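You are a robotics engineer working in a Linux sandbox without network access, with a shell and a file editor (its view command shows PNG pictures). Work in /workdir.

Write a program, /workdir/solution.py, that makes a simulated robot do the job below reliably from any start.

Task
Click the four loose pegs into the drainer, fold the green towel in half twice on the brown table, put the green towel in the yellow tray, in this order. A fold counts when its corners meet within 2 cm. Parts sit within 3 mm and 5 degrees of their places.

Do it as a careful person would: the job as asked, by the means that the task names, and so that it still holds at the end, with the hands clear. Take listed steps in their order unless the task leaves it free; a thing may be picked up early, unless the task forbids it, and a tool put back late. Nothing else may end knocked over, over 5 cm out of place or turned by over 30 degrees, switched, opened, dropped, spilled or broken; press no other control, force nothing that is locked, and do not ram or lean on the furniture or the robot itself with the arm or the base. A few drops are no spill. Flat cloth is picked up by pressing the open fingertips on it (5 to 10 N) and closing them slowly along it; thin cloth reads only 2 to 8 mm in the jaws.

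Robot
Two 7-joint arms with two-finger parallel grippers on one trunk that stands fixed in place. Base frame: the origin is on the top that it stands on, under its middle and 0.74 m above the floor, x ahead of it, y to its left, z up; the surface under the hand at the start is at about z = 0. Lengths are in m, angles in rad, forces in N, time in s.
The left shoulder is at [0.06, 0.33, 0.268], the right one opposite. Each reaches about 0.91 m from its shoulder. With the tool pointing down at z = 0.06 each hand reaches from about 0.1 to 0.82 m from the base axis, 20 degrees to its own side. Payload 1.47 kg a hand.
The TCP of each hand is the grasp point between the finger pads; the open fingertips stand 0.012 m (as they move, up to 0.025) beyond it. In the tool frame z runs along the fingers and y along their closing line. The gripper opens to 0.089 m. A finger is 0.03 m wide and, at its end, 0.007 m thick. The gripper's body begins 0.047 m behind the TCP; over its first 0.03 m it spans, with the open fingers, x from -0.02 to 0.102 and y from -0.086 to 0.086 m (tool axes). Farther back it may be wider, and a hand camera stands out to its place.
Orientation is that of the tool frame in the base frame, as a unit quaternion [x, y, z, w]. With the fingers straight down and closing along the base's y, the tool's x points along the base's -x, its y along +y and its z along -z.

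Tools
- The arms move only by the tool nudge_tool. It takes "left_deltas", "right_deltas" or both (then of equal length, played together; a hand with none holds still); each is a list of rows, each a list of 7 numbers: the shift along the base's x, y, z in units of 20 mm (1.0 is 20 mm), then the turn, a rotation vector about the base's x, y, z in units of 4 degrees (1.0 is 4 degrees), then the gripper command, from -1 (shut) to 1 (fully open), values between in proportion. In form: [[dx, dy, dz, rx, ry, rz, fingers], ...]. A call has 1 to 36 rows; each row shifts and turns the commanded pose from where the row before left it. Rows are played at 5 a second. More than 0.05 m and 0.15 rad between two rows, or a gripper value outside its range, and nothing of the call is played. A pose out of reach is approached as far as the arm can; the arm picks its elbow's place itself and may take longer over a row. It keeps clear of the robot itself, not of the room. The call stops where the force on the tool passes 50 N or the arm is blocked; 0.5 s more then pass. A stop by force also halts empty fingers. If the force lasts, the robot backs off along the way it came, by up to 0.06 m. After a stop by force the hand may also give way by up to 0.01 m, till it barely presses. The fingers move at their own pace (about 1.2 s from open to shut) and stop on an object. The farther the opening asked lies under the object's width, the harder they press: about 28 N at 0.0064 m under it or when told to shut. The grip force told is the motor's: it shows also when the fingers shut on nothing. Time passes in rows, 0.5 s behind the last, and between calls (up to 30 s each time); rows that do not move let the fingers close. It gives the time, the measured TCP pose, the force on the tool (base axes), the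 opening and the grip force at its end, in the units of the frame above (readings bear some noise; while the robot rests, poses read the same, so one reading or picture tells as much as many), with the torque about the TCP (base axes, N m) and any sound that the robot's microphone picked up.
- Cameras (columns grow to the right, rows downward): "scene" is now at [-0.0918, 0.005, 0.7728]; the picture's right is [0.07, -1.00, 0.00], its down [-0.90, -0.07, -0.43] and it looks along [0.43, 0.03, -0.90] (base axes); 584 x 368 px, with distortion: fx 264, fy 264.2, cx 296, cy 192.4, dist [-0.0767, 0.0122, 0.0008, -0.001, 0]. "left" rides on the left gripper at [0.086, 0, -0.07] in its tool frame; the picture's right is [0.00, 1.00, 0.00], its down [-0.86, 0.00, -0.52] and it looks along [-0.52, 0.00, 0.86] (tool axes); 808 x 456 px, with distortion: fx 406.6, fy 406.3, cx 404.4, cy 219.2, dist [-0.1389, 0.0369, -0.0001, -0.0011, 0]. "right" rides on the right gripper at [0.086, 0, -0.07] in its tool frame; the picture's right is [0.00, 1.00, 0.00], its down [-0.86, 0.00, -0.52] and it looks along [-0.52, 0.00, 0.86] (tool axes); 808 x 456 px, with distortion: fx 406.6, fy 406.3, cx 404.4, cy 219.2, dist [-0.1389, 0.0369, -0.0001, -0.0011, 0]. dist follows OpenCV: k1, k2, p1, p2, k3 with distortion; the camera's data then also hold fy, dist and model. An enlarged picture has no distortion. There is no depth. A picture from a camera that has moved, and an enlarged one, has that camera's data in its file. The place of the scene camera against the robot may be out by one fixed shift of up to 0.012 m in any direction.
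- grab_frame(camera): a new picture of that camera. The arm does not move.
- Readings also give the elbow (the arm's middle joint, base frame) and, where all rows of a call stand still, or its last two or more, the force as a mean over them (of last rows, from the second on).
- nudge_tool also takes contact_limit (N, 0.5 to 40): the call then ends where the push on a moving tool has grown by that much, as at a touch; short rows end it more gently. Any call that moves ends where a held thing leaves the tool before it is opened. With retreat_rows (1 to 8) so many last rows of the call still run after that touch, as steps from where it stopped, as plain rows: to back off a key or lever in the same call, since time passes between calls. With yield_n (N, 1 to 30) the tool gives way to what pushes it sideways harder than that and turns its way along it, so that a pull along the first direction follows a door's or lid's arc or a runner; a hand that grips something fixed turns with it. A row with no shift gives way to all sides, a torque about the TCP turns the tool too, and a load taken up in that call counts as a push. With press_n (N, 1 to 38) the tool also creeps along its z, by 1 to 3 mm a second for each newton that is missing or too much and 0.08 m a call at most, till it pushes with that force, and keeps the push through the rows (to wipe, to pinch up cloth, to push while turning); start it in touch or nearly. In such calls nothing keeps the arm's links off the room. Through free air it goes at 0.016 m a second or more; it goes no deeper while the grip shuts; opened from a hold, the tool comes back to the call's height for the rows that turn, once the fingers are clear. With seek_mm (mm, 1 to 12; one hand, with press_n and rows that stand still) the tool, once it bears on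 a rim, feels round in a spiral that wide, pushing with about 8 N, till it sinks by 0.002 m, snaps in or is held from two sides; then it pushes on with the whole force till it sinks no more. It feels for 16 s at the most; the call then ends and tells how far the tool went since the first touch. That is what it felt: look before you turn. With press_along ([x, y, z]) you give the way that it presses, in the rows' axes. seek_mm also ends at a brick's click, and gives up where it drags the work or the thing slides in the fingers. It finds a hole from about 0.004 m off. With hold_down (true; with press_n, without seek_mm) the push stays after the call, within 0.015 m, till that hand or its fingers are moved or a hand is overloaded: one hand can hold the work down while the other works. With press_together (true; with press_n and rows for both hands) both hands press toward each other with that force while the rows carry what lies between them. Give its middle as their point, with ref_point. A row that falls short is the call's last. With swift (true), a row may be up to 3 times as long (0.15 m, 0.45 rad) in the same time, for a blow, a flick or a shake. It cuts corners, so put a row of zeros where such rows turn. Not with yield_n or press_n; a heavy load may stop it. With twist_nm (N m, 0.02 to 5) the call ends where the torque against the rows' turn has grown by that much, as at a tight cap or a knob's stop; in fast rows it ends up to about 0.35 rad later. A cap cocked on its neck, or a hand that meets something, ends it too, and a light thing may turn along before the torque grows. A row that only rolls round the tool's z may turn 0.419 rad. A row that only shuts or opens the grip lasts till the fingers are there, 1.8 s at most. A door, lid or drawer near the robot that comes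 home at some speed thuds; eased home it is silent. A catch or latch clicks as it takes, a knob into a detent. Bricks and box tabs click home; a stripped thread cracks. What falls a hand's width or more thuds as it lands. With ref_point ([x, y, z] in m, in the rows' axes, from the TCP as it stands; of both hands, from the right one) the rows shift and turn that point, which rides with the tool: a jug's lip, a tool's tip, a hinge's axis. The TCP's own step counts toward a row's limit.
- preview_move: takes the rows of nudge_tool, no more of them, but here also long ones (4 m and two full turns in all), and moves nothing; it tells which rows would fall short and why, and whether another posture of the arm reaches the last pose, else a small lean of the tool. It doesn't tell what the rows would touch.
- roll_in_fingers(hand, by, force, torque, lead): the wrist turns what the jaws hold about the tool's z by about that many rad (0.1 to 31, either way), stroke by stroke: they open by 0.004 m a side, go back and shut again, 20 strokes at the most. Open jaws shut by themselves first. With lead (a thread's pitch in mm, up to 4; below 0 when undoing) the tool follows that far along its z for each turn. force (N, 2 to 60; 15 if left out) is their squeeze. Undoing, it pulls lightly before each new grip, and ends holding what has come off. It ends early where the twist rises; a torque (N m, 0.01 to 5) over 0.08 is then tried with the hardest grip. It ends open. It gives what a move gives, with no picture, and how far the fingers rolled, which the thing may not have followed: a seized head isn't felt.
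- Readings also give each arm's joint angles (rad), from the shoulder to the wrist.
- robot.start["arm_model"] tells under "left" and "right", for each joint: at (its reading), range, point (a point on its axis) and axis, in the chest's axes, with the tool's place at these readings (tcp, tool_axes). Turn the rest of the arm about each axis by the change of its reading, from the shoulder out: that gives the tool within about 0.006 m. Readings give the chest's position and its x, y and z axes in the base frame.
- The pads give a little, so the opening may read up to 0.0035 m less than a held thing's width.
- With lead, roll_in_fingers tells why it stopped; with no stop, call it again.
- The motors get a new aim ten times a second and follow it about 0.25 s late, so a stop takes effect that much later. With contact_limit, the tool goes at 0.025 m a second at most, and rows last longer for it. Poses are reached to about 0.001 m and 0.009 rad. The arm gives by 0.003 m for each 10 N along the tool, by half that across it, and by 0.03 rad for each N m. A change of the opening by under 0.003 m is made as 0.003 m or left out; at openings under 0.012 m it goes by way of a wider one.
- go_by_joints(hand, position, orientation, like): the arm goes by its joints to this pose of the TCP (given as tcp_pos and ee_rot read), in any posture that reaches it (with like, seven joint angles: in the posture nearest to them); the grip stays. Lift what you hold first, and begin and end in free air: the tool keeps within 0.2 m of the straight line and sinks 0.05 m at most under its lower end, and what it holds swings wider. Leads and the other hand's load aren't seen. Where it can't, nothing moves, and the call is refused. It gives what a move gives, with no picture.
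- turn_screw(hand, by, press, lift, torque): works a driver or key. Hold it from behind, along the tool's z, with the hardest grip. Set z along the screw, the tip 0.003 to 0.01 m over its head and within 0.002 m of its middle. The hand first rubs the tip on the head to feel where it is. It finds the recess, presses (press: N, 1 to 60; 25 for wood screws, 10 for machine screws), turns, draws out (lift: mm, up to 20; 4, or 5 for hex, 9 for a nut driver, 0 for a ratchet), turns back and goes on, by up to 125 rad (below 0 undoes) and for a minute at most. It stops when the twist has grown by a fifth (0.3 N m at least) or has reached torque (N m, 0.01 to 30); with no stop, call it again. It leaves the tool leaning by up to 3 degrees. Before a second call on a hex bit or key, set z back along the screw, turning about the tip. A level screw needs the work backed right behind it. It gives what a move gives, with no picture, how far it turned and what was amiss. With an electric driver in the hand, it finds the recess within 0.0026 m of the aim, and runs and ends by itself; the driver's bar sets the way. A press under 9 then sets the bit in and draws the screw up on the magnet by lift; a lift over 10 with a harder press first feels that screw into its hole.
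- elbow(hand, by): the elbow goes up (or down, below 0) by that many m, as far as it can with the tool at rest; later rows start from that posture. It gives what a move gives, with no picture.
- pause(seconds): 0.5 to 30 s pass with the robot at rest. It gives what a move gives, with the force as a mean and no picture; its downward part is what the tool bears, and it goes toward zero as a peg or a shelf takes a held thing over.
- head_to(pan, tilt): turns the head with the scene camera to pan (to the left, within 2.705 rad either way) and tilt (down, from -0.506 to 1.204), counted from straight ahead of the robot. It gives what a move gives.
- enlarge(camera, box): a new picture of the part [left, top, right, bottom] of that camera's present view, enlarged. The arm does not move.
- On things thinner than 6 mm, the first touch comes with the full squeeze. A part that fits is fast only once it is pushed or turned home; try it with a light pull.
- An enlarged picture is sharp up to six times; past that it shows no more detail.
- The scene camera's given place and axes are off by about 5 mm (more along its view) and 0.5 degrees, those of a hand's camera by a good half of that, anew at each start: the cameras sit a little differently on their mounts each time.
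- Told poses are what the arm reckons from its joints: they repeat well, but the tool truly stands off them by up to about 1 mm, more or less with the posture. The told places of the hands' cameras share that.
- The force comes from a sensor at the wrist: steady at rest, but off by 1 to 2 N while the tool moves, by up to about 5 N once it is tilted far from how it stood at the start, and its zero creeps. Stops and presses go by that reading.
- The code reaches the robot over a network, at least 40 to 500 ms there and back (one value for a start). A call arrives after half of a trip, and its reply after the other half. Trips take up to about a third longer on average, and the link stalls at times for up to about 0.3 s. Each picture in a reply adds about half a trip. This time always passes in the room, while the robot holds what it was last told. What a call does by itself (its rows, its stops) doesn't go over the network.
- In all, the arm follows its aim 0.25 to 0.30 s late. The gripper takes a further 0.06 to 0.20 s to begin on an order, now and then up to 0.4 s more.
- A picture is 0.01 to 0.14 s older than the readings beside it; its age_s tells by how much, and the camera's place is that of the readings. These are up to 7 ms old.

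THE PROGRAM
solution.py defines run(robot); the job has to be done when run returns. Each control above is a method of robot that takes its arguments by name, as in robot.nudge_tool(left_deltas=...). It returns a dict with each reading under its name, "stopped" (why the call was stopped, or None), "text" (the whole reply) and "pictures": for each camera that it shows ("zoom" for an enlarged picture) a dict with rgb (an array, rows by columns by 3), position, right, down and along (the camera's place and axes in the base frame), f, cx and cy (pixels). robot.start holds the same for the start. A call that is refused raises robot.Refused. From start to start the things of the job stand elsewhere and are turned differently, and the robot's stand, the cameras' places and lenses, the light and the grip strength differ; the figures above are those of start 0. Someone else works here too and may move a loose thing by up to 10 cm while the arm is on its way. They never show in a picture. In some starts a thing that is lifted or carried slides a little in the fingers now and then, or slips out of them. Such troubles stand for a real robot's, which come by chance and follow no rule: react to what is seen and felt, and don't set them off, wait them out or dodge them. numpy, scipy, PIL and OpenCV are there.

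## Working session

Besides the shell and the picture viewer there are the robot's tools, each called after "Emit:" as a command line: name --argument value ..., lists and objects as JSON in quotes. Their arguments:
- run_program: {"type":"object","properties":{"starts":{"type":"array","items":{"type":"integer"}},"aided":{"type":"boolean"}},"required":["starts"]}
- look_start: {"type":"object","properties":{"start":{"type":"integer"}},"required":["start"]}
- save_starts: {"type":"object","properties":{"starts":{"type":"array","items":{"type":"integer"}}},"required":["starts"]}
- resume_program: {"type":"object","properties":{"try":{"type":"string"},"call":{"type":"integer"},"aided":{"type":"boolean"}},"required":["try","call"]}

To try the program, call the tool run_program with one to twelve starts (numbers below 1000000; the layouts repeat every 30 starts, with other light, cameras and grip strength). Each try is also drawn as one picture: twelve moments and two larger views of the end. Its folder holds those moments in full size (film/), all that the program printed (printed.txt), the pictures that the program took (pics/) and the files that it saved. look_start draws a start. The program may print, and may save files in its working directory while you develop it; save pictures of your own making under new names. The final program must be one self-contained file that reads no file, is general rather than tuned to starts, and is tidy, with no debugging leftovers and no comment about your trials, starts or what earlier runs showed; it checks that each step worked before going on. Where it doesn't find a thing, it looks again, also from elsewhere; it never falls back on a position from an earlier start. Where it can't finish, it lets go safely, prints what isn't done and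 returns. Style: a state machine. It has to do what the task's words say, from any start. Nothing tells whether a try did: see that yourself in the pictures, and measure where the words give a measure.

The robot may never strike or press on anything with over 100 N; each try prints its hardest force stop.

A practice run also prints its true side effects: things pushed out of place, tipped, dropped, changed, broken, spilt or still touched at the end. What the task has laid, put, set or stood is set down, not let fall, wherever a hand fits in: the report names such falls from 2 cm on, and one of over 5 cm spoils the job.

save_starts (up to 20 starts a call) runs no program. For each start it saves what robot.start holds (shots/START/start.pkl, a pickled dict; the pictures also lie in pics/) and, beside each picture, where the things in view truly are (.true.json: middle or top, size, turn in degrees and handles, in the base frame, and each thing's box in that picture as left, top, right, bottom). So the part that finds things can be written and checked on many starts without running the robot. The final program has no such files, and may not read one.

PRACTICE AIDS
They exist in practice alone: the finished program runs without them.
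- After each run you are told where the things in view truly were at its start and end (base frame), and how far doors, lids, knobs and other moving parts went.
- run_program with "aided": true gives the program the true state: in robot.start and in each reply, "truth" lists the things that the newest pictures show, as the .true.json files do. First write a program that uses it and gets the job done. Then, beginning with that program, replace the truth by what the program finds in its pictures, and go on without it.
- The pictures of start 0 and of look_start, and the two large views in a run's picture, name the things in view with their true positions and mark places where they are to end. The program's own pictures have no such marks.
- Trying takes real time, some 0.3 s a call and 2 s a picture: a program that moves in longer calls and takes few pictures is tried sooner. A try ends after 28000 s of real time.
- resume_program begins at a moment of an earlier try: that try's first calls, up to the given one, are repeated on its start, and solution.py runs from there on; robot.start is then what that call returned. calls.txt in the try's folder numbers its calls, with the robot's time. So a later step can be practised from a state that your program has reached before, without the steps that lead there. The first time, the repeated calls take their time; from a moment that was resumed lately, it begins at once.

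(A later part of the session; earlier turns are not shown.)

```bash
cd /workdir; cat src/58_room.py dev/x_cloth.py dev/rec.py dev/build.py dev/c.sh
```

```text
# ---------------------------------------------------------------- the job: room for the towel
CLEAR_Z = 0.24                      # from this height on a hand may move freely over the drainer's pegs
PATCH = np.array([0.28, 0.45])      # the free table that the towel needs
TRAY_ASIDE = 0.36                   # from the patch's middle to the tray's, which then lies lengthwise beside it
RIM_GRIP_Z, RIM_OPENING = 0.036, 0.026
MAST = Box(np.zeros(2), 0.0, np.array([0.15, 0.08]))


def spread_over(box):
    return box.place(box.size * np.array(list(itertools.product(np.linspace(-0.5, 0.5, 13), repeat=2))))


def tray_way(start, goal):
    """The tray's places from start to goal; it turns while it is farthest from the arms' bases."""
    bend = (goal.centre[0], start.centre[1]) if goal.centre[0] > start.centre[0] else (start.centre[0], goal.centre[1])
    stops = np.array([(*start.centre, start.yaw), (*bend, min(start, goal, key=lambda box: box.centre[0]).yaw),
                      (*goal.centre, goal.yaw)])
    places = np.array([np.interp(np.linspace(0, 2, 13), range(3), part) for part in stops.T]).T
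    return [Box(place[:2], place[2], TRAY_SIZE) for place in places]


def turned_like(box, other):
    """The same rectangle, its yaw counted within a quarter turn of another's."""
    return box._replace(yaw=other.yaw + wrap(2 * (box.yaw - other.yaw)) / 2)


class RoomMaker(Worker):
    """Chooses a free patch of table for the towel; slides the tray next to it and, later, back."""

    def __init__(self, robot):
        super().__init__(robot)
        self.far, self.mid = 0.44, 0.0      # the middle of the patch's far edge
        self.tray_home = self.tray_aside = None

    def spot(self, ahead, left, z):
        """A place counted from the middle of the patch's far edge."""
        return np.array([self.far + ahead, self.mid + left, z])

    def move_over(self, goals, opening=None):
        """Takes empty hands over everything on the table to poses or, where these are low, to above them."""
        arms = self.arms
        goals = {hand: easy(hand, at(goal.p, max(goal.p[2], CLEAR_Z)), goal.az) for hand, goal in goals.items()}
        lifts = {hand: [easy(hand, at(arms.place(hand), CLEAR_Z), arms.pose(hand).az)]
                 for hand in goals if arms.place(hand)[2] < CLEAR_Z - 0.01}
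        if lifts:
            arms.raise_elbows()
            arms.travel(lifts, slack=0.02)
        for hand, goal in goals.items():
            if distance(arms.place(hand), goal.p) > 0.01 or abs(wrap(arms.pose(hand).az - goal.az)) > 0.05:
                arms.take_posture(hand, goal)
            if opening is not None and arms.asked[hand] != opening:
                arms.grip({hand: opening})

    def park(self, *hands):
        """Takes empty hands up and out of the head's view of the patch."""
        self.move_over({hand: Pose(np.array([0.36, SIDE[hand] * max(SIDE[hand] * self.mid + 0.38, 0.22), 0.26]), 0.0)
                        for hand in hands})

    @property
    def tray_hand(self):
        return "left" if self.tray.centre[1] > self.drainer.centre[1] else "right"

    def has_room(self, points):
        """Whether parts of a low hand may be there: clear of the drainer's pegs and of walls behind the table."""
        return (self.drainer._replace(size=RACK_SIZE).outside(points).min() > 0 and points[:, 0].max() < 0.59
                and np.abs(points[:, 1] - self.table.centre[1]).max() < TABLE_SIZE[1] / 2 + 0.05)

    def choose_patch(self):
        side, front = SIDE[self.tray_hand], self.table.centre[0] + TABLE_SIZE[0] / 2
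        self.far = min(front - 0.025, 0.46)
        fixed = np.concatenate([spread_over(box) for box in (self.drainer, self.block)])
        plans = []
        for mid in np.arange(-0.33, 0.335, 0.005):
            patch = Box(np.array([self.far - 0.11, mid]), 0.0, PATCH)
            tray = turned_like(Box(np.array([self.far - 0.092, mid + side * TRAY_ASIDE]), np.pi / 2, TRAY_SIZE), self.tray)
            if (side * (mid - self.drainer.centre[1]) > 0 and patch.outside(fixed).min() > 0
                    and self.table.outside(spread_over(tray)).max() < 0.005):
                elbow_room = min(patch.outside(spread_over(self.drainer)).min(), 0.02)
                plans.append((abs(mid) + 0.3 * distance(tray.centre, self.tray.centre) - 3 * elbow_room, mid, tray))
        if not plans:
            raise Setback("there is no room for the towel")
        _, self.mid, self.tray_aside = min(plans, key=lambda plan: plan[0])
        note("plan", self.far, self.mid, "tray", tuple(self.tray), "->", self.tray_aside.centre)

    def look_at_tray(self):
        """Finds the tray afresh with the hand's camera; gives the view."""
        hand = self.tray_hand
        for outward in (0.08, 0.14):
            place = self.tray.centre + outward * direction(radial(hand, self.tray.centre))
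            place[1] = np.clip(place[1], *(self.table.centre[1] + np.array([-0.55, 0.55])))
            self.move_over({hand: easy(hand, at(place, 0.33))}, MAX_OPENING)
            view = self.arms.look(hand)
            tray = find_tray([view], self.table)
            if tray:
                self.tray = turned_like(tray, self.tray)
                return view
        raise Setback("the tray is no longer where it was")

    def rim_grip(self, way, towel):
        """The hand's poses along the tray's way, holding the rim where the towel is not in the way."""
        hand, grips = self.tray_hand, []
        for axis, sign, share, turn in itertools.product((0, 1), (-1, 1), (-0.25, 0.0, 0.25), (-1, 1)):
            poses = [Pose(at(tray.place((TRAY_SIZE - 0.004) * np.roll((sign / 2, share), axis)), RIM_GRIP_Z),
                          tray.yaw + (axis + turn) * np.pi / 2) for tray in way]
            reaches = [distance(pose.p[:2], BASE[hand]) for pose in poses]
            twist = max(abs(wrap(pose.az - radial(hand, pose.p))) for pose in poses)
            ends = [Box(pose.p[:2], pose.az, None).place([(0.105, 0.0), (0.0, 0.07), (0.0, -0.07)]) for pose in poses]
            if 0.225 < min(reaches) and max(reaches) < 0.66 and twist < 2.4 and self.has_room(np.concatenate(ends)):
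                xy = poses[0].p[:2]
                free = np.linalg.norm(towel.outline - xy, axis=1).min() * (-1 if towel.covers(xy) else 1)
                grips.append((min(free, 0.04) - 0.01 * abs(share) - 0.002 * twist, poses))
        if not grips:
            raise Setback("the tray's rim cannot be reached")
        return max(grips, key=lambda grip: grip[0])[1]

    def slide_tray(self, goal):
        """Takes the tray by its rim and slides it to the goal, unless it stands there."""
        arms, hand = self.arms, self.tray_hand
        for _ in range(3):
            view = self.look_at_tray()
            self.tray_home = self.tray_home or self.tray
            note("tray now", self.tray.centre - goal.centre, self.tray.yaw - goal.yaw)
            if distance(self.tray.centre, goal.centre) < 0.012 and abs(self.tray.yaw - goal.yaw) < 0.06:
                return
            towel = Cloth(view, self.tray.centre - 0.24, self.tray.centre + 0.24, 0.002, z=0.012)
            first, *way = self.rim_grip(tray_way(self.tray, goal), towel)
            self.move_over({hand: first})
            arms.go(hand, raised(hand, first, 0.13), first._replace(p=at(first.p, 0.06)), opening=RIM_OPENING)
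            if not arms.go(hand, first, contact_limit=5):
                arms.grip({hand: 0.0})
                note("rim", first.p, first.az, arms.opening(hand), arms.force(hand))
                if 0.0005 < arms.opening(hand) < 0.008:
                    arms.go(hand, *(pose._replace(p=pose.p + 0.001 * UP) for pose in way), step=0.012)
                    self.tray = goal
                arms.grip({hand: RIM_OPENING})
            arms.go(hand, arms.shifted(hand, 0.1 * UP), step=0.03)
        raise Setback("the tray did not follow")

    def make_room(self):
        self.choose_patch()
        self.park(OTHER[self.tray_hand])
        self.slide_tray(self.tray_aside)
        return self.size_up
import time as _tm, traceback, base64; _t0=_tm.time()
RESUME=None; FORCE_REGRIP=False; P=dict(); TIME_LIMIT=640; STOP_AT=()
def _plain(v): return ('Box',tuple(v)) if isinstance(v,Box) else ('State',v.__name__) if callable(v) else v
class Dev(Job):
    def trace(self,state):
        note('state',state.__name__,int(_tm.time()-_t0))
        d={k:_plain(v) for k,v in self.__dict__.items() if k not in('arms','head_view')}
        with open('states.pkl','ab') as f: _pk.dump(dict(call=_n[2],state=state.__name__,job=d,mount=self.arms.mount,asked=dict(self.arms.asked)),f)
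        if state.__name__ in('put_down','clear_peg_hand'): self.arms.look('scene'); note_truth(self.arms)
        if state.__name__=='next_peg': P['deaf']=False
        if state.__name__ in STOP_AT: raise SystemExit
    def restore(self):
        s=_pk.loads(base64.b64decode(RESUME[min(RESUME,key=lambda t:abs(t-self.arms.reading['t']))])); _n[2]=s['call']
        self.__dict__.update({k:Box(*v[1]) if isinstance(v,tuple) and v[0]=='Box' else getattr(self,v[1]) if isinstance(v,tuple) and v[0]=='State' else v for k,v in s['job'].items()})
        self.arms.mount,self.arms.asked=s['mount'],s['asked']
        self.arms.call('pause',seconds=.5); self.head_view=self.arms.look('scene'); return getattr(self,s['state'])
DEAF=0.0
def run(robot):
    rng=np.random.default_rng(int(robot.start['pictures']['scene']['rgb'].sum()) if not RESUME else 0); P['deaf']=rng.random()<DEAF
    j=Dev(robot)
    try: j.work(j.restore() if RESUME else j.begin)
    except SystemExit: pass
    except Exception: note(traceback.format_exc())
# development recorder: note() log + every view pickled
import pickle as _pk, os as _os
_log=open('log.txt','w'); _n=[0,0.0,0]; _el=open('elbows.txt','w')
def _fmt(x):
    if isinstance(x,(float,np.floating)): return f'{x:.4g}'
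    if isinstance(x,np.ndarray): return np.array2string(x,precision=4,suppress_small=True,separator=',',max_line_width=999).replace(' ','').replace('\n','')
    if isinstance(x,(tuple,list)): return '('+' '.join(_fmt(y) for y in x)+')'
    if isinstance(x,dict): return '{'+' '.join(f'{k}:{_fmt(y)}' for k,y in x.items())+'}'
    return str(x)
def note(*a): print(f'c{_n[2]} t{_n[1]:.0f} v{_n[0]}',*map(_fmt,a),file=_log,flush=True)
_call=Arms.call
def _rec_call(self,control,**kw):
    _n[2]+=1
    r=_call(self,control,**kw); _n[1]=r.get('t',_n[1])
    if 'left_elbow' in r: print(_n[2],control,*(_fmt(np.round(np.array(r[h+k]),2)) for h in HANDS for k in('_tcp_pos','_elbow','_joint angles')),file=_el,flush=True)
    if r.get('heard') and control!='x': note('heard',r['heard'])
    if r.get('stopped') and 'as much as' not in r['stopped']: note('stopped',r['stopped'])
    if control in('grab_frame','enlarge'):
        _n[0]+=1; cam=kw['camera']; pic=dict(list(r['pictures'].values())[0]); pic['rgb']=cv2.imencode('.jpg',np.ascontiguousarray(pic['rgb']),[cv2.IMWRITE_JPEG_QUALITY,97,cv2.IMWRITE_JPEG_SAMPLING_FACTOR,cv2.IMWRITE_JPEG_SAMPLING_FACTOR_444])[1]
        with open('views.pkl','ab') as f: _pk.dump(dict(n=_n[0],call=_n[2],cam=cam,zoom=control=='enlarge',pic=pic,mount=self.mount.get(cam),tcp={h:self.place(h) for h in HANDS},pose={h:tuple(self.pose(h)) for h in HANDS},w={h:self.opening(h) for h in HANDS},truth=r.get('truth')),f)
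    return r
Arms.call=_rec_call
def own_corners(arms):
    return _last.get('own')
_last={}
_call2=Arms.call
def _truth_call(self,control,**kw):
    r=_call2(self,control,**kw)
    for t in r.get('truth') or []:
        if 'own_corners' in t and control in('grab_frame','enlarge'): _last['own']=np.array(t['own_corners']); _last['t']=t
    return r
Arms.call=_truth_call
def note_truth(arms):
    if 'own' in _last: note('  TRUTH',_last['own'],'open',_last['t'].get('lies_open'),'top',_last['t'].get('top_z'),'tcp',[arms.place(h) for h in HANDS])
def true_near(corner):
    if corner is None or 'own' not in _last: return ''
    d=np.linalg.norm(_last['own'][:,:2]-corner.tip,axis=1); return f'true#{d.argmin()} {d.min()*1000:.0f}mm z{_last["own"][d.argmin(),2]:.3f}'
import time as _tm; _t0=_tm.time()
import glob,sys,os
# build.py [extra files...] : concatenates src/*.py (+ extras) into solution.py ; --only N keeps files with prefix < N
args=sys.argv[1:]; lim=100; out='/workdir/solution.py'
if args and args[0]=='--only': lim=int(args[1]); args=args[2:]
if args and args[0]=='--out': out=args[1]; args=args[2:]
fs=[f for f in sorted(glob.glob('/workdir/src/*.py')) if int(os.path.basename(f)[:2])<lim]+args
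open(out,'w').write('\n\n'.join(open(f).read().rstrip('\n')+'\n' for f in fs))
cd /workdir; python dev/build.py dev/rec.py dev/x_cloth.py $X; python dev/res.py $R >/dev/null; [ -n "$1" ] && echo "$1" >> solution.py; python -m py_compile solution.py
```

```bash
cd /workdir; python dev/sq.py 065; cat dev/sq.py dev/tr.py; ls dev; ls runs | tail -15
```

```text
270 !the_peg_does_not_stand! !the_block_is_no_longer! !the_block_is_no_longer! !no_peg_was_found! !no_peg_was_found! !no_peg_was_found! !no_peg_was_found! !no_peg_was_found! !no_peg_was_found! !no_peg_was_found! !no_peg_was_found! !no_peg_was_found! !no_peg_was_found! !no_peg_was_found! !no_peg_was_found!
271 room SZ n w3.6 T n w4.8 O s341 SZ h4 w2.4 T h0 w2.4 O s400 E h0 w2.4 O s351 SZ f0 f0 w2.4/2.4 F1 draw_back o18 o9 F2 o8 carry o23 check_towel towel_done tidy_up
272 room SZ n w1.9 T h9 IRON h4 w2.5 O s312 E SZ h5 w1.9 T n w2.5 O s382 E h9 IRON h5 w2.5 O s316 SZ h0 w2.5 h0 w2.5 O s350 SZ f0 f2 w2.5/2.5 F1 draw_back o10 F2 o10 carry o2 !the_towel's_end_does_not! PD room SZ h3 w2.5 T h0 w2.5 O s405 E h14 IRON h14 w2.5 O s354
274 room SZ h0 none n w3.9 T n w2.3 O s352 SZ h4 w2.3 h1 w2.3 O s346 SZ f0 f0 w2.3/2.3 F1 draw_back o15 o16 o1 !the_towel's_end_does_not! PD room SZ h0 w2.3 h0 w2.3 O s373 SZ f0 f0 h0 w2.3 h0 w2.3 O s349 SZ f0 f20 IRON f19 h1 w2.3 T h14 IRON h4 w0.0 h2 w0.8 h4 w2.3 O s374 E h3 w2.3 O s360 SZ f15 IRON f2 f0 h3 w2.3 n T h1 w5.1 O s364
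275 room SZ n w4.0 T h1 w2.4 O s315 SZ h0 w2.4 T n w1.6 n w3.6 O s385 SZ h0 w2.4 n T n w3.2 O s344 SZ h5 w2.4 h3 w2.4 O s404 SZ h1 w2.4 T h1 w2.4 O s406 E h0 w2.4 O s350 SZ f0 f0 w2.4/2.4 F1 draw_back o16 o11 F2 o10 carry o22 check_towel !the_towel_in_the_tray! PD room SZ none none n w2.8 T h0 w3.2 O s333
276 room SZ n w5.6 T n w2.2 O s333 SZ h1 w2.2 T n w3.3 O s332 SZ h0 w2.2 n T n w3.0 O s384 SZ h2 w2.2 n T n w4.4 O s307 SZ n w8.1 T n w2.2 O s314 SZ n w2.2 T h4 w2.2 O s317
278 room SZ n w5.9 T h0 w2.5 O s300 E SZ n w2.5 T n w2.5 O s402 SZ h0 w2.5 h7 w2.5 O s403 E h1 w2.5 O s347 SZ f0 f1 w2.5/2.5 F1 draw_back o18 o12 F2 o12 !the_towel_slipped_out! PD room SZ h0 w2.5 T h11 IRON h5 w2.5 O s355 SZ f0 f0 h3 w2.5 h0 w2.5 O s348 SZ f9 IRON f1 f0 w2.5/2.5 F1 draw_back o16 o11 F2 o11 carry o24 check_towel towel_done tidy_up !stopped_in_row_3_(left! tidy_up
280 room SZ n w2.8 T h17 IRON n w5.3 O s360 SZ h0 w2.0 none T n w2.8 O s369 SZ h0 w2.5 h6 w2.5 O s413 E SZ h7 w7.3 T h5 w2.5 O s355 SZ h0 w2.5 T h17 IRON h19 w0.0 h18 w0.0 h18 w3.1 O s360 SZ n w2.8 T h0 w2.5 O s341 E h1 w2.5 O s369
281 room SZ n w3.2 T h2 w2.6 O s380 E h4 w2.6 O s351 SZ f3 f0 w2.6/2.6 F1 draw_back o18 o0 !the_towel's_end_does_not! PD room SZ h0 w2.6 h0 w1.9 O s372 SZ f3 f0 h2 w2.6 h9 IRON h9 w2.6 O s373 SZ h1 w2.9 h12 IRON n T n w4.8 O s279 SZ n w4.8 T n w3.2 O s336 SZ h2 w2.6 T n w2.9 O s378 E h3 w2.6 O s350
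284 room SZ n n w2.9 T h15 IRON h16 w2.4 O s334 SZ h1 w2.4 h1 w2.4 O s350 SZ f1 f0 w2.4/2.4 F1 draw_back o20 o-1 !the_towel's_end_does_not! PD room SZ h0 w2.4 T h15 IRON h9 w2.9 O s345 SZ h0 w0.0 n w2.4 T n w3.6 O s359 SZ h0 w2.4 T n w2.9 O s326 SZ h0 w2.4 T n w3.1 O s392 E h0 w2.4 O s351
286 room SZ h23 IRON h0 w2.2 T NOTAIL SZ n w2.9 T n w2.9 O s353 SZ h5 w3.6 T n w6.8 O s310 SZ h4 w2.5 n T n w2.5 O s376 E h0 w2.5 O s350 SZ f0 f22 IRON f22 h0 w2.5 T h6 w7.2 O s375 SZ h1 w3.2 T h5 w2.5 O s395
297 room SZ n w6.5 T NOTAIL SZ n w5.7 T n w2.3 O s336 SZ h6 w2.3 T n w11.8 O s365 SZ h0 w2.3 h0 w2.3 O s341 SZ f0 f0 h2 w2.7 h1 w2.3 O s349 SZ f0 f0 w2.3/2.3 F1 draw_back o14 o13 F2 o12 carry o24 check_towel towel_done tidy_up
# sq.py RUN: one line of states per try
import re,glob,sys
for f in sorted(glob.glob(f'/workdir/runs/{sys.argv[1]}*/log.txt')):
    out=[]; on=False
    for l in open(f):
        p=l.split()
        if len(p)<5: continue
        if p[3]=='state':
            on|=p[4] in('make_room','size_up','take_corner')
            if on: out.append(dict(put_down='PD',fold_once='F1',fold_twice='F2',make_room='room',size_up='SZ',take_corner='C',take_tail='T',open_up='O',take_ear='E').get(p[4],p[4])+(f'[{p[2]}]' if len(sys.argv)>2 else ''))
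        elif p[3]=='SETBACK': out.append('!'+'_'.join(p[4:9])+'!')
        elif on and p[3]=='nipped': out.append('w'+'/'.join(f'{float(x)*1000:.1f}' for x in re.search(r' w \((.*?)\)',l)[1].split()))
        elif on and p[3]=='corner': out.append('none' if 'None' in l else 'n' if ' inf ' in l else 'h%d'%round(1000*float(re.search(r'\) (\S+) (true|$)',l)[1])))
        elif on and p[3]=='ironed': out.append('IRON')
        elif on and p[3]=='no': out.append('NOTAIL')
        elif on and p[3]=='far': out.append('f'+('%d'%round(1000*float(re.search(r'\] \((\S+)',l)[1])) if 'true' in l else '?'))
        elif on and p[3]=='overhang': out.append(f'o{float(p[4])*1000:.0f}')
        elif on and p[3]=='stretch': out.append(f's{float(p[4])*1000:.0f}')
        elif 'Traceback' in l: out.append('CRASH')
    print(f.split('/')[-2][9:],' '.join(out))
# tr.py RUN : compact log; true corners as offsets (mm) when they are gathered
import re,glob,sys,numpy as np,itertools
def spread(C): return max(np.linalg.norm(a-b) for a,b in itertools.combinations(C,2))
a=lambda v:'('+' '.join(f'{x:.0f}' for x in v)+')'
for f in sorted(glob.glob(f'/workdir/runs/{sys.argv[1]}*/log.txt')):
    print(f.split('/')[-2]); on=len(sys.argv)<3
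    for l in open(f):
        p=l.split()
        if len(p)>4 and p[3]=='state' and len(sys.argv)>2: on=p[4] in sys.argv[2:]
        if not on: continue
        if len(p)>4 and p[3]=='TRUTH':
            C=np.array(eval(p[4]))*1000
            if spread(C)<90: print(' ',p[2],'  T4',*(a(c-[*C[:,:2].mean(0),0]) for c in C),f'3D {spread(C):.0f} xy {spread(C[:,:2]):.0f} top {float(p[8])*1000:.0f} at',a(C.mean(0)[:2]))
            elif np.linalg.norm(C[0]-C[1])<90: print(' ',p[2],'  T2 0-1',a(C[0]-C[1]),'3-2',a(C[3]-C[2]),'z',a(C[:,2]),'at',a(C[0,:2]),a(C[3,:2]))
            else: print(' ',p[2],'  T',*(a(c) for c in C))
        else: print(' ',(l.strip() if len(p)>3 and p[3]=='state' else ' '.join(p[2:]))[:170])
__pycache__
b.sh
build.py
c.sh
chk1.py
crop.py
ed.py
fit_fingers.py
flow.py
folds.py
hang.py
layouts.py
lg.sh
lib0.py
lst.py
mock.py
mock2.py
mock3.py
mont.py
old_65_fold.py
ov.py
rec.py
res.py
show.py
side.py
sq.py
st1.py
st2.py
st3.py
st4.py
st5.py
st6.py
st7.py
sv.py
t1.py
t_apex.py
t_cloth.py
t_corner.py
t_ear.py
t_heap.py
t_hem.py
t_lay.py
t_pegs.py
t_plan.py
t_seg.py
t_str.py
t_survey.py
t_w.py
tails.py
tr.py
vw.py
x_a.py
x_b.py
x_c.py
x_cloth.py
x_end.py
x_hem.py
x_line.py
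x_pin2.py
x_pinch.py
x_re.py
x_s.py
x_two.py
zc.py
064_start259
064_start262
064_start267
065_start270
065_start271
065_start272
065_start274
065_start275
065_start276
065_start278
065_start280
065_start281
065_start284
065_start286
065_start297
```

```bash
cd /workdir; python dev/tr.py 065 draw_back fold_twice carry check_towel tidy_up | grep -v "^  t[0-9]* v[0-9]* \(end\|box\|elbow\)" | cut -c1-150 | head -190
```

```text
065_start270
065_start271
  c239 t392 v46 state draw_back 1020
  v47 end left [0.3624,0.3822]
  v47 overhang 0.018
  v47   T2 0-1 (6 -2 -1) 3-2 (5 0 -1) z (22 23 4 3) at (319 381) (309 18)
  v48 end left [0.3704,0.3732]
  v48 overhang 0.009
  v48   T2 0-1 (6 -1 -2) 3-2 (6 0 -1) z (30 32 4 3) at (322 372) (309 13)
  c251 t408 v48 state fold_twice 1077
  v49   T2 0-1 (6 0 -2) 3-2 (6 0 -1) z (30 32 4 3) at (322 373) (309 13)
  v49 box ([0.3743,0.1579] 1.532 [0.3126,0.141]) width 0.1381
  v50 end left [0.372,0.3726]
  v50 overhang 0.0085
  v51 end held 0.0024
  v52   T2 0-1 (6 -1 -2) 3-2 (6 0 -1) z (29 31 4 3) at (321 367) (309 13)
  v53 end right [0.3713,0.1988]
  v53 excess 0.01024
  v53   T2 0-1 (5 1 3) 3-2 (5 0 -1) z (99 96 4 3) at (331 547) (324 200)
  v54 end right [0.3725,0.2134]
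  v54 excess -0.004427
  v54   T2 0-1 (4 0 4) 3-2 (5 0 -1) z (100 96 4 3) at (332 554) (324 215)
  v54 elbow left -0.08827 [0.229,0.34,0.5131] [0.1741,0.384,0.538] [-0.0001,0.0001,0.0001]
  v56   T4 (2 5 26) (-5 6 22) (-1 -6 3) (4 -6 2) 3D 26 xy 15 top 42 at (320 221)
  v57   T4 (-1 3 8) (-3 -1 7) (-0 -2 3) (5 -1 1) 3D 10 xy 8 top 32 at (319 216)
  c281 t455 v57 state carry 1230
  v58   T4 (-1 3 8) (-3 -1 7) (-0 -2 3) (5 -1 1) 3D 10 xy 8 top 32 at (319 216)
  v58 box ([0.3875,0.2607] 1.515 [0.1093,0.1431]) width 0.1426
  v59 end left [0.3974,0.3867]
  v59 overhang 0.023
  v60 end held 0.0057
  v61   T4 (-1 3 7) (-3 -1 6) (-0 -2 3) (5 -1 1) 3D 9 xy 8 top 44 at (319 216)
  v62   T4 (-2 4 11) (-2 -1 10) (1 -2 8) (4 -0 6) 3D 9 xy 7 top 33 at (302 396)
  c298 t492 v62 state check_towel 1365
  v62 elbow left -0.1003 [0.244,0.355,0.501] [0.1562,0.4221,0.5341] [0.,0.0004,-0.0003]
  v63 packet ([0.3675,0.489] 1.602 [0.1932,0.1427]) 0.02679 -0.02531
  v63   T4 (-2 4 11) (-2 -1 10) (1 -2 8) (4 -0 6) 3D 9 xy 7 top 16 at (302 396)
  c303 t499 v63 state tidy_up 1374
  v64 tray now [0.0385,0.1416] 1.504
  v64 rim [0.3693,0.6232,0.036] -0.009907 0.0027 [0.6,-0.3,2.1]
  v65 tray now [-0.0007,-0.0001] 0
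065_start272
  c290 t590 v54 state draw_back 1537
  v55 end left [0.3684,0.2805]
  v55 overhang 0.0095
  v55   T2 0-1 (-7 -7 4) 3-2 (-7 -5 -1) z (13 9 34 33) at (304 -79) (313 273)
  c299 t607 v55 state fold_twice 1597
  v56   T2 0-1 (-7 -7 4) 3-2 (-7 -5 -2) z (13 9 35 33) at (304 -79) (313 273)
  v56 box ([0.3733,0.0684] 1.53 [0.311,0.1413]) width 0.1395
  v57 end left [0.3699,0.2807]
  v57 overhang 0.0095
  v58 end held 0.0025
  v59   T2 0-1 (-7 -7 4) 3-2 (-6 -1 -3) z (13 9 32 29) at (304 -79) (313 273)
  v60 end right [0.3822,0.1151]
  v60 excess 0.0004261
  v60   T2 0-1 (-8 -7 4) 3-2 (-6 -3 -4) z (14 10 101 97) at (323 116) (322 450)
  v62   T4 (-4 -3 7) (0 2 4) (4 3 27) (-0 -1 18) 3D 23 xy 11 top 45 at (328 118)
  v63   T4 (-4 1 6) (2 6 3) (4 -4 6) (-2 -2 6) 3D 11 xy 10 top 45 at (326 114)
  c325 t669 v63 state carry 1814
  v64   T4 (-4 1 6) (2 6 3) (4 -4 6) (-2 -2 6) 3D 11 xy 10 top 45 at (326 114)
  v64 box ([0.392,0.1632] 1.571 [0.1155,0.144]) width 0.1438
  v65 end left [0.3915,0.2732]
  v65 overhang 0.002
  v65 SETBACK the towel's end does not lie on the tray's rim
065_start274
  c239 t347 v45 state draw_back 811
  v46 end right [0.3634,-0.4411]
  v46 overhang 0.015
  v46   T2 0-1 (5 -23 -13) 3-2 (5 -9 -4) z (30 43 5 1) at (326 -449) (312 -86)
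  v47 end right [0.3694,-0.4421]
  v47 overhang 0.016
  v47   T2 0-1 (3 -27 -6) 3-2 (5 -8 -4) z (35 41 5 1) at (328 -443) (312 -82)
  v48 end right [0.3724,-0.4271]
  v48 overhang 0.001
  v48 SETBACK the towel's end does not lie on the tray's rim
065_start275
  c357 t628 v65 state draw_back 1803
  v66 end right [0.3699,-0.2453]
  v66 overhang 0.0165
  v66   T2 0-1 (-6 -4 0) 3-2 (-3 -2 3) z (1 1 22 25) at (303 115) (318 -247)
  v67 end right [0.3729,-0.2398]
  v67 overhang 0.011
  v67   T2 0-1 (-6 -4 0) 3-2 (-3 -2 3) z (1 1 28 31) at (304 120) (323 -243)
  c369 t643 v67 state fold_twice 1863
  v68   T2 0-1 (-6 -4 0) 3-2 (-3 -2 3) z (1 1 28 31) at (304 120) (323 -243)
  v68 box ([0.3839,-0.0256] 1.634 [0.3182,0.1558]) width 0.1412
  v69 end right [0.3751,-0.2383]
  v69 overhang 0.0095
  v70 end held 0.0024
  v71   T2 0-1 (-6 -4 0) 3-2 (-3 -1 5) z (1 1 28 33) at (304 120) (324 -243)
  v72 end left [0.3552,-0.0662]
  v72 excess 0.008431
  v72   T2 0-1 (-5 -4 0) 3-2 (-10 6 12) z (1 1 95 107) at (306 -72) (335 -412)
  v73 end left [0.3553,-0.0672]
  v73 excess 0.007428
  v73   T2 0-1 (-5 -4 1) 3-2 (-9 6 12) z (2 1 98 110) at (306 -73) (336 -416)
  v74 end left [0.3559,-0.0799]
  v74 excess -0.005263
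  v74   T2 0-1 (-6 -4 1) 3-2 (-11 6 12) z (2 1 99 111) at (307 -85) (336 -422)
  v76   T4 (-2 8 5) (3 12 1) (2 -20 34) (-4 0 30) 3D 45 xy 31 top 38 at (310 -92)
  v77   T4 (0 -4 3) (5 0 1) (-1 1 11) (-5 3 5) 3D 12 xy 10 top 38 at (308 -81)
  c401 t691 v77 state carry 2028
  v78   T4 (0 -4 3) (5 0 1) (-1 1 11) (-5 3 5) 3D 12 xy 10 top 38 at (308 -81)
  v78 box ([0.3841,-0.1154] 1.602 [0.1305,0.1655]) width 0.1501
  v79 end right [0.3823,-0.2515]
  v79 overhang 0.0225
  v80 end held 0.0044
  v81   T4 (0 -4 3) (5 0 1) (-1 1 11) (-5 3 5) 3D 12 xy 10 top 46 at (308 -81)
  v82   T4 (1 -1 6) (5 1 5) (-2 -1 14) (-5 1 9) 3D 12 xy 10 top 35 at (303 -267)
  c418 t717 v82 state check_towel 2123
  v83 packet ([0.3629,-0.354] 1.563 [0.2005,0.165]) 0.02985 -0.01182
  v83   T4 (1 -1 6) (5 1 5) (-2 -1 14) (-5 1 9) 3D 12 xy 10 top 19 at (303 -267)
  v83 SETBACK the towel in the tray is not neatly folded
065_start276
065_start278
  c275 t475 v52 state draw_back 1393
  v53 end left [0.3401,0.1434]
  v53 overhang 0.018
  v53   T2 0-1 (-8 19 -12) 3-2 (5 3 -2) z (13 25 3 1) at (299 144) (288 -217)
  v54 end left [0.3451,0.1374]
  v54 overhang 0.012
  v54   T2 0-1 (-9 22 -1) 3-2 (5 3 -2) z (22 23 3 1) at (303 141) (288 -222)
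  c287 t490 v54 state fold_twice 1462
  v55   T2 0-1 (-9 22 -1) 3-2 (5 3 -2) z (22 23 3 1) at (303 141) (288 -222)
  v55 box ([0.3558,-0.0785] 1.538 [0.3097,0.1422]) width 0.1409
  v56 end left [0.3461,0.1374]
  v56 overhang 0.012
  v57 end held 0
  v58   T2 0-1 (-11 3 20) 3-2 (5 3 -2) z (32 12 3 1) at (303 121) (288 -222)
  v58 SETBACK the towel slipped out
  c439 t754 v82 state draw_back 2343
  v83 end left [0.3455,0.1405]
  v83 overhang 0.0165
  v83   T2 0-1 (-11 12 12) 3-2 (-6 5 0) z (22 10 1 1) at (294 142) (284 -221)
  v84 end left [0.348,0.1345]
  v84 overhang 0.011
  v84   T2 0-1 (-9 1 11) 3-2 (-6 6 0) z (27 16 1 1) at (296 137) (284 -224)
  c451 t769 v84 state fold_twice 2409
  v85   T2 0-1 (-9 1 11) 3-2 (-6 6 0) z (27 16 1 1) at (296 137) (284 -224)
  v85 box ([0.3552,-0.0821] 1.538 [0.314,0.1402]) width 0.137
  v86 end left [0.3499,0.1349]
  v86 overhang 0.011
  v87 end held 0.0028
  v88   T2 0-1 (-13 -6 9) 3-2 (-6 6 0) z (33 24 1 1) at (295 131) (284 -224)
  v89 end right [0.3482,-0.0393]
  v89 excess 0.008166
  v89   T2 0-1 (-18 -11 12) 3-2 (-6 6 0) z (110 98 1 1) at (301 296) (296 -37)
  v90 end right [0.3488,-0.0254]
  v90 excess -0.00572
  v90   T2 0-1 (-21 -11 12) 3-2 (-6 5 0) z (113 101 1 1) at (301 300) (297 -23)
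  v92   T4 (-5 -4 23) (6 19 34) (2 -10 1) (-3 -5 2) 3D 44 xy 29 top 37 at (301 -18)
  v93   T4 (-5 -6 6) (6 12 27) (2 -6 1) (-3 -1 3) 3D 32 xy 21 top 33 at (300 -22)
  c480 t813 v93 state carry 2584
  v94   T4 (-5 -6 6) (6 12 27) (2 -6 1) (-3 -1 3) 3D 32 xy 21 top 33 at (300 -22)
  v94 box ([0.3636,0.0207] 1.571 [0.1035,0.147]) width 0.1453
  v95 end left [0.3651,0.1482]
  v95 overhang 0.0245
  v96 end held 0.0059
  v97   T4 (-5 -6 6) (6 12 27) (2 -6 1) (-3 -0 3) 3D 31 xy 20 top 50 at (300 -22)
  v98   T4 (-5 -6 10) (4 13 30) (3 -4 5) (-1 -2 6) 3D 30 xy 21 top 39 at (283 160)
  c497 t843 v98 state check_towel 2692
  v99 packet ([0.347,0.2495] 1.571 [0.19,0.145]) 0.02651 -0.02676
  v99   T4 (-5 -6 10) (4 13 30) (3 -5 5) (-1 -2 6) 3D 31 xy 21 top 30 at (283 160)
  c501 t848 v99 state tidy_up 2699
  v100 tray now [0.092,0.2027] -1.522
  v100 stopped stopped in row 3 (left hand): the arm was blocked; the commanded pose is now the measured one
  v100 SETBACK stopped in row 3 (left hand): the arm was blocked; the commanded pose is now the measured one
  c504 t852 v100 state tidy_up 2703
  v101 tray now [0.092,0.2027] -1.522
  v101 rim [0.3462,0.1255,0.036] -0.002593 0.0028 [-0.4,0.,-0.4]
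  v102 tray now [-0.0007,0.0005] -0.00625
065_start280
065_start281
  c202 t322 v40 state draw_back 774
  v41 end left [0.3665,0.2254]
  v41 overhang 0.0175
  v41   T2 0-1 (9 -9 -10) 3-2 (3 -8 -9) z (1 11 37 28) at (313 -143) (318 217)
  v42 end left [0.3705,0.2084]
  v42 overhang 0.0005
  v42 SETBACK the towel's end does not lie on the tray's rim
065_start284
  c230 t416 v44 state draw_back 886
  v45 end left [0.342,0.4796]
  v45 overhang 0.02
  v45   T2 0-1 (6 -3 -4) 3-2 (4 1 -14) z (1 5 34 20) at (291 114) (298 483)
  v46 end left [0.35,0.4586]
  v46 overhang -0.001
  v46 SETBACK the towel's end does not lie on the tray's rim
065_start286
065_start297
```

```bash
cd /workdir/dev; cat vw.py; python vw.py 3 660 065_start274:46 065_start278:53 065_start278:83 065_start281:41 065_start284:45 065_start271:47 065_start275:66 065_start275:83 065_start278:99
```

```text
# vw.py cols width run:n,n,n run:n ...  -> view/a.png  (true corners marked when known)
from sv import *; from mont import *
ns=load_src(); ims=[];lab=[]; w=int(sys.argv[2])
for a in sys.argv[3:]:
    run,ns_=a.split(':'); R=recs(run); idx=[]
    for n in ns_.split(','): idx+=list(range(int(n.split('-')[0]),int(n.split('-')[-1])+1))
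    for n in idx:
        if n in R:
            im=R[n]['pic']['rgb'][:,:,::-1].copy(); k=w/im.shape[1]; im=cv2.resize(im,(w,int(k*im.shape[0])),interpolation=cv2.INTER_AREA)
            for t in R[n].get('truth') or []:
                if 'own_corners' in t:
                    for i,p in enumerate(view_of(ns,R[n]).project(np.array(t['own_corners']))*k):
                        if abs(p).max()<3000: p=tuple(int(v) for v in p); cv2.circle(im,p,3,(0,0,255),-1); cv2.putText(im,str(i),(p[0]+4,p[1]),0,.45,(255,255,255),1)
            ims.append(im); lab.append(f"{run.split('start')[-1]}:{n} {R[n]['cam']}")
cv2.imwrite('/workdir/view/a.png',mont(ims,int(sys.argv[1]),lab))
```

View /workdir/view/a.png

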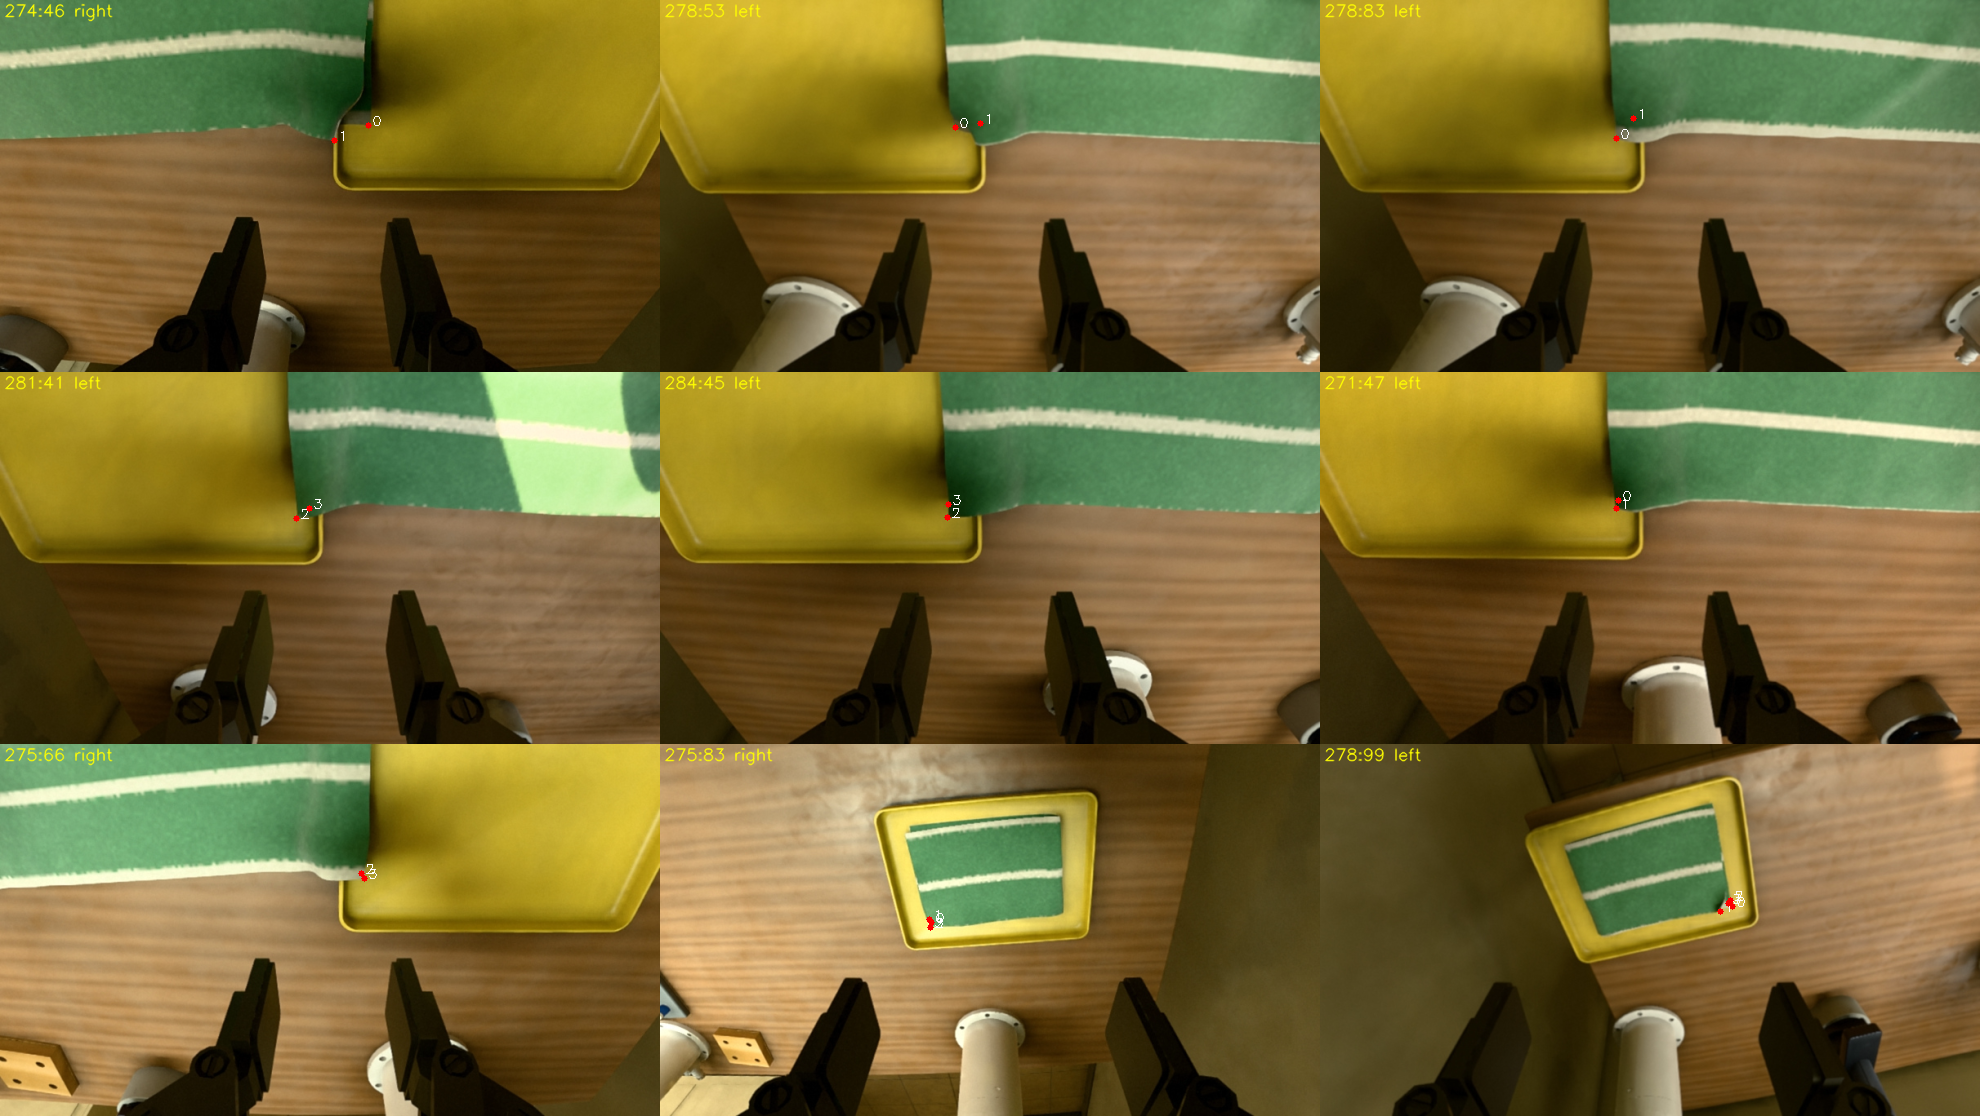

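```bash
cd /workdir; grep -h " end \(left\|right\) .*stripe" runs/065*/log.txt -H | sed 's#runs/065_start##; s#/log.txt:# #' | cut -c1-140; grep -n "stopped" -B6 runs/065_start278/log.txt | tail -12 | cut -c1-200; tail -n +500 runs/065_start278/calls.txt | head -6 | cut -c1-250; grep "^50[0-4] " runs/065_start278/elbows.txt
```

```text
271 c224 t360 v44 end left [0.4376,0.3293] stripe 0.14 depth 0.222 inside -0.002805
271 c227 t364 v45 end right [0.4546,-0.0419] stripe 0.1415 depth 0.224 inside 0.0006699
272 c276 t555 v52 end left [0.445,0.2322] stripe 0.13 depth 0.222 inside -0.002125
272 c279 t560 v53 end right [0.4527,-0.139] stripe 0.13 depth 0.222 inside -0.001512
274 c224 t317 v43 end left [0.453,-0.0219] stripe 0.1385 depth 0.222 inside -0.005988
274 c227 t321 v44 end right [0.4423,-0.3886] stripe 0.14 depth 0.224 inside -0.001033
274 c305 t434 v59 end left [0.4198,-0.0052] stripe 0.137 depth 0.184 inside -0.009487
274 c308 t438 v60 end right [0.4259,-0.3694] stripe 0.1415 depth 0.192 inside -0.001564
274 c348 t499 v67 end left [0.4551,-0.0094] stripe 0.1315 depth 0.226 inside -0.00195
274 c362 t520 v69 end right [0.4545,-0.3794] stripe 0.131 depth 0.222 inside -0.004134
274 c463 t698 v84 end left [0.3817,0.0121] stripe 0.1135 depth 0.156 inside -0.001658
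274 c466 t702 v85 end right [0.4379,-0.3516] stripe 0.133 depth 0.204 inside 0.0005759
275 c343 t596 v63 end left [0.4545,0.19] stripe 0.133 depth 0.226 inside 0.005524
275 c346 t601 v64 end right [0.4571,-0.1809] stripe 0.132 depth 0.224 inside -0.007
278 c261 t446 v50 end left [0.4317,0.0725] stripe 0.141 depth 0.22 inside -0.00397
278 c264 t449 v51 end right [0.4315,-0.2964] stripe 0.1405 depth 0.222 inside 0.001057
278 c371 t628 v71 end left [0.4262,0.063] stripe 0.142 depth 0.212 inside -0.0006528
278 c374 t630 v72 end right [0.4057,-0.3048] stripe 0.1415 depth 0.2 inside -0.002398
278 c425 t725 v80 end left [0.4367,0.0652] stripe 0.1315 depth 0.224 inside -0.002812
278 c428 t729 v81 end right [0.4177,-0.3051] stripe 0.1315 depth 0.224 inside -0.0006889
281 c188 t287 v38 end left [0.4517,0.1569] stripe 0.138 depth 0.22 inside -0.006651
281 c191 t290 v39 end right [0.4523,-0.21] stripe 0.141 depth 0.224 inside 0.0001413
281 c265 t417 v53 end left [0.4612,0.1346] stripe 0.14 depth 0.222 inside -0.004488
281 c268 t420 v54 end right [0.4265,-0.2347] stripe 0.143 depth 0.202 inside -0.0002057
284 c215 t381 v42 end left [0.4159,0.4232] stripe 0.1415 depth 0.224 inside -0.00129
284 c218 t385 v43 end right [0.4337,0.0546] stripe 0.141 depth 0.222 inside -0.00279
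286 c299 t618 v56 end left [0.4581,0.0666] stripe 0.129 depth 0.22 inside -0.004464
286 c313 t644 v58 end right [0.4601,-0.2999] stripe 0.1305 depth 0.224 inside -0.006625
297 c264 t484 v50 end left [0.4338,0.4743] stripe 0.1335 depth 0.226 inside 0.002707
297 c267 t488 v51 end right [0.4152,0.1053] stripe 0.1315 depth 0.206 inside -0.00339
297 c307 t558 v58 end left [0.4345,0.4863] stripe 0.1425 depth 0.224 inside -2.605e-05
297 c310 t562 v59 end right [0.4304,0.1148] stripe 0.142 depth 0.226 inside -0.003174
225-c497 t843 v98 state check_towel 2692
226-c501 t848 v99 packet ([0.347,0.2495] 1.571 [0.19,0.145]) 0.02651 -0.02676
227-c501 t848 v99   TRUTH [[0.278,0.154,0.01],[0.287,0.173,0.03],[0.286,0.155,0.005],[0.282,0.158,0.006]] open 0.27 top 0.03 tcp ([0.4239,0.2328,0.3299] [0.3597,-0.4901,0.2597])
228-c501 t848 v99 state towel_done 2699
229-c501 t848 v99 state tidy_up 2699
230-c502 t848 v100 tray now [0.092,0.2027] -1.522
231:c504 t852 v100 stopped stopped in row 3 (left hand): the arm was blocked; the commanded pose is now the measured one
232:c504 t852 v100 SETBACK stopped in row 3 (left hand): the arm was blocked; the commanded pose is now the measured one
500 847.7 s nudge_tool
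501 847.8 s grab_frame
502 848.2 s grab_frame
503 850.4 s go_by_joints
504 851.5 s nudge_tool
505 852.4 s nudge_tool
500 nudge_tool [0.42,0.23,0.33] [0.01,0.35,0.56] [0.39,-0.35,-0.1,2.1,-0.04,1.39,0.03] [0.36,-0.49,0.26] [-0.03,-0.32,0.55] [-0.23,-0.48,-0.22,2.39,-0.11,1.22,-0.39]
503 go_by_joints [0.25,0.19,0.24] [-0.03,0.44,0.53] [0.82,-0.66,-0.14,2.55,-0.08,1.46,-0.84] [0.36,-0.49,0.26] [-0.03,-0.32,0.55] [-0.23,-0.48,-0.22,2.39,-0.11,1.22,-0.39]
504 nudge_tool [0.25,0.19,0.22] [-0.03,0.44,0.53] [0.81,-0.68,-0.15,2.62,-0.08,1.38,-0.84] [0.36,-0.49,0.26] [-0.03,-0.32,0.55] [-0.23,-0.48,-0.22,2.39,-0.11,1.22,-0.39]
```

```bash
cd /workdir/dev; ls ../runs/065_start278; python vw.py 3 660 065_start274:58-60 065_start278:70-72 065_start281:52-54 065_start297:49-51
```

```text
calls.txt
elbows.txt
film
film.png
log.txt
pics
printed.txt
solution.py
states.pkl
views.pkl
```

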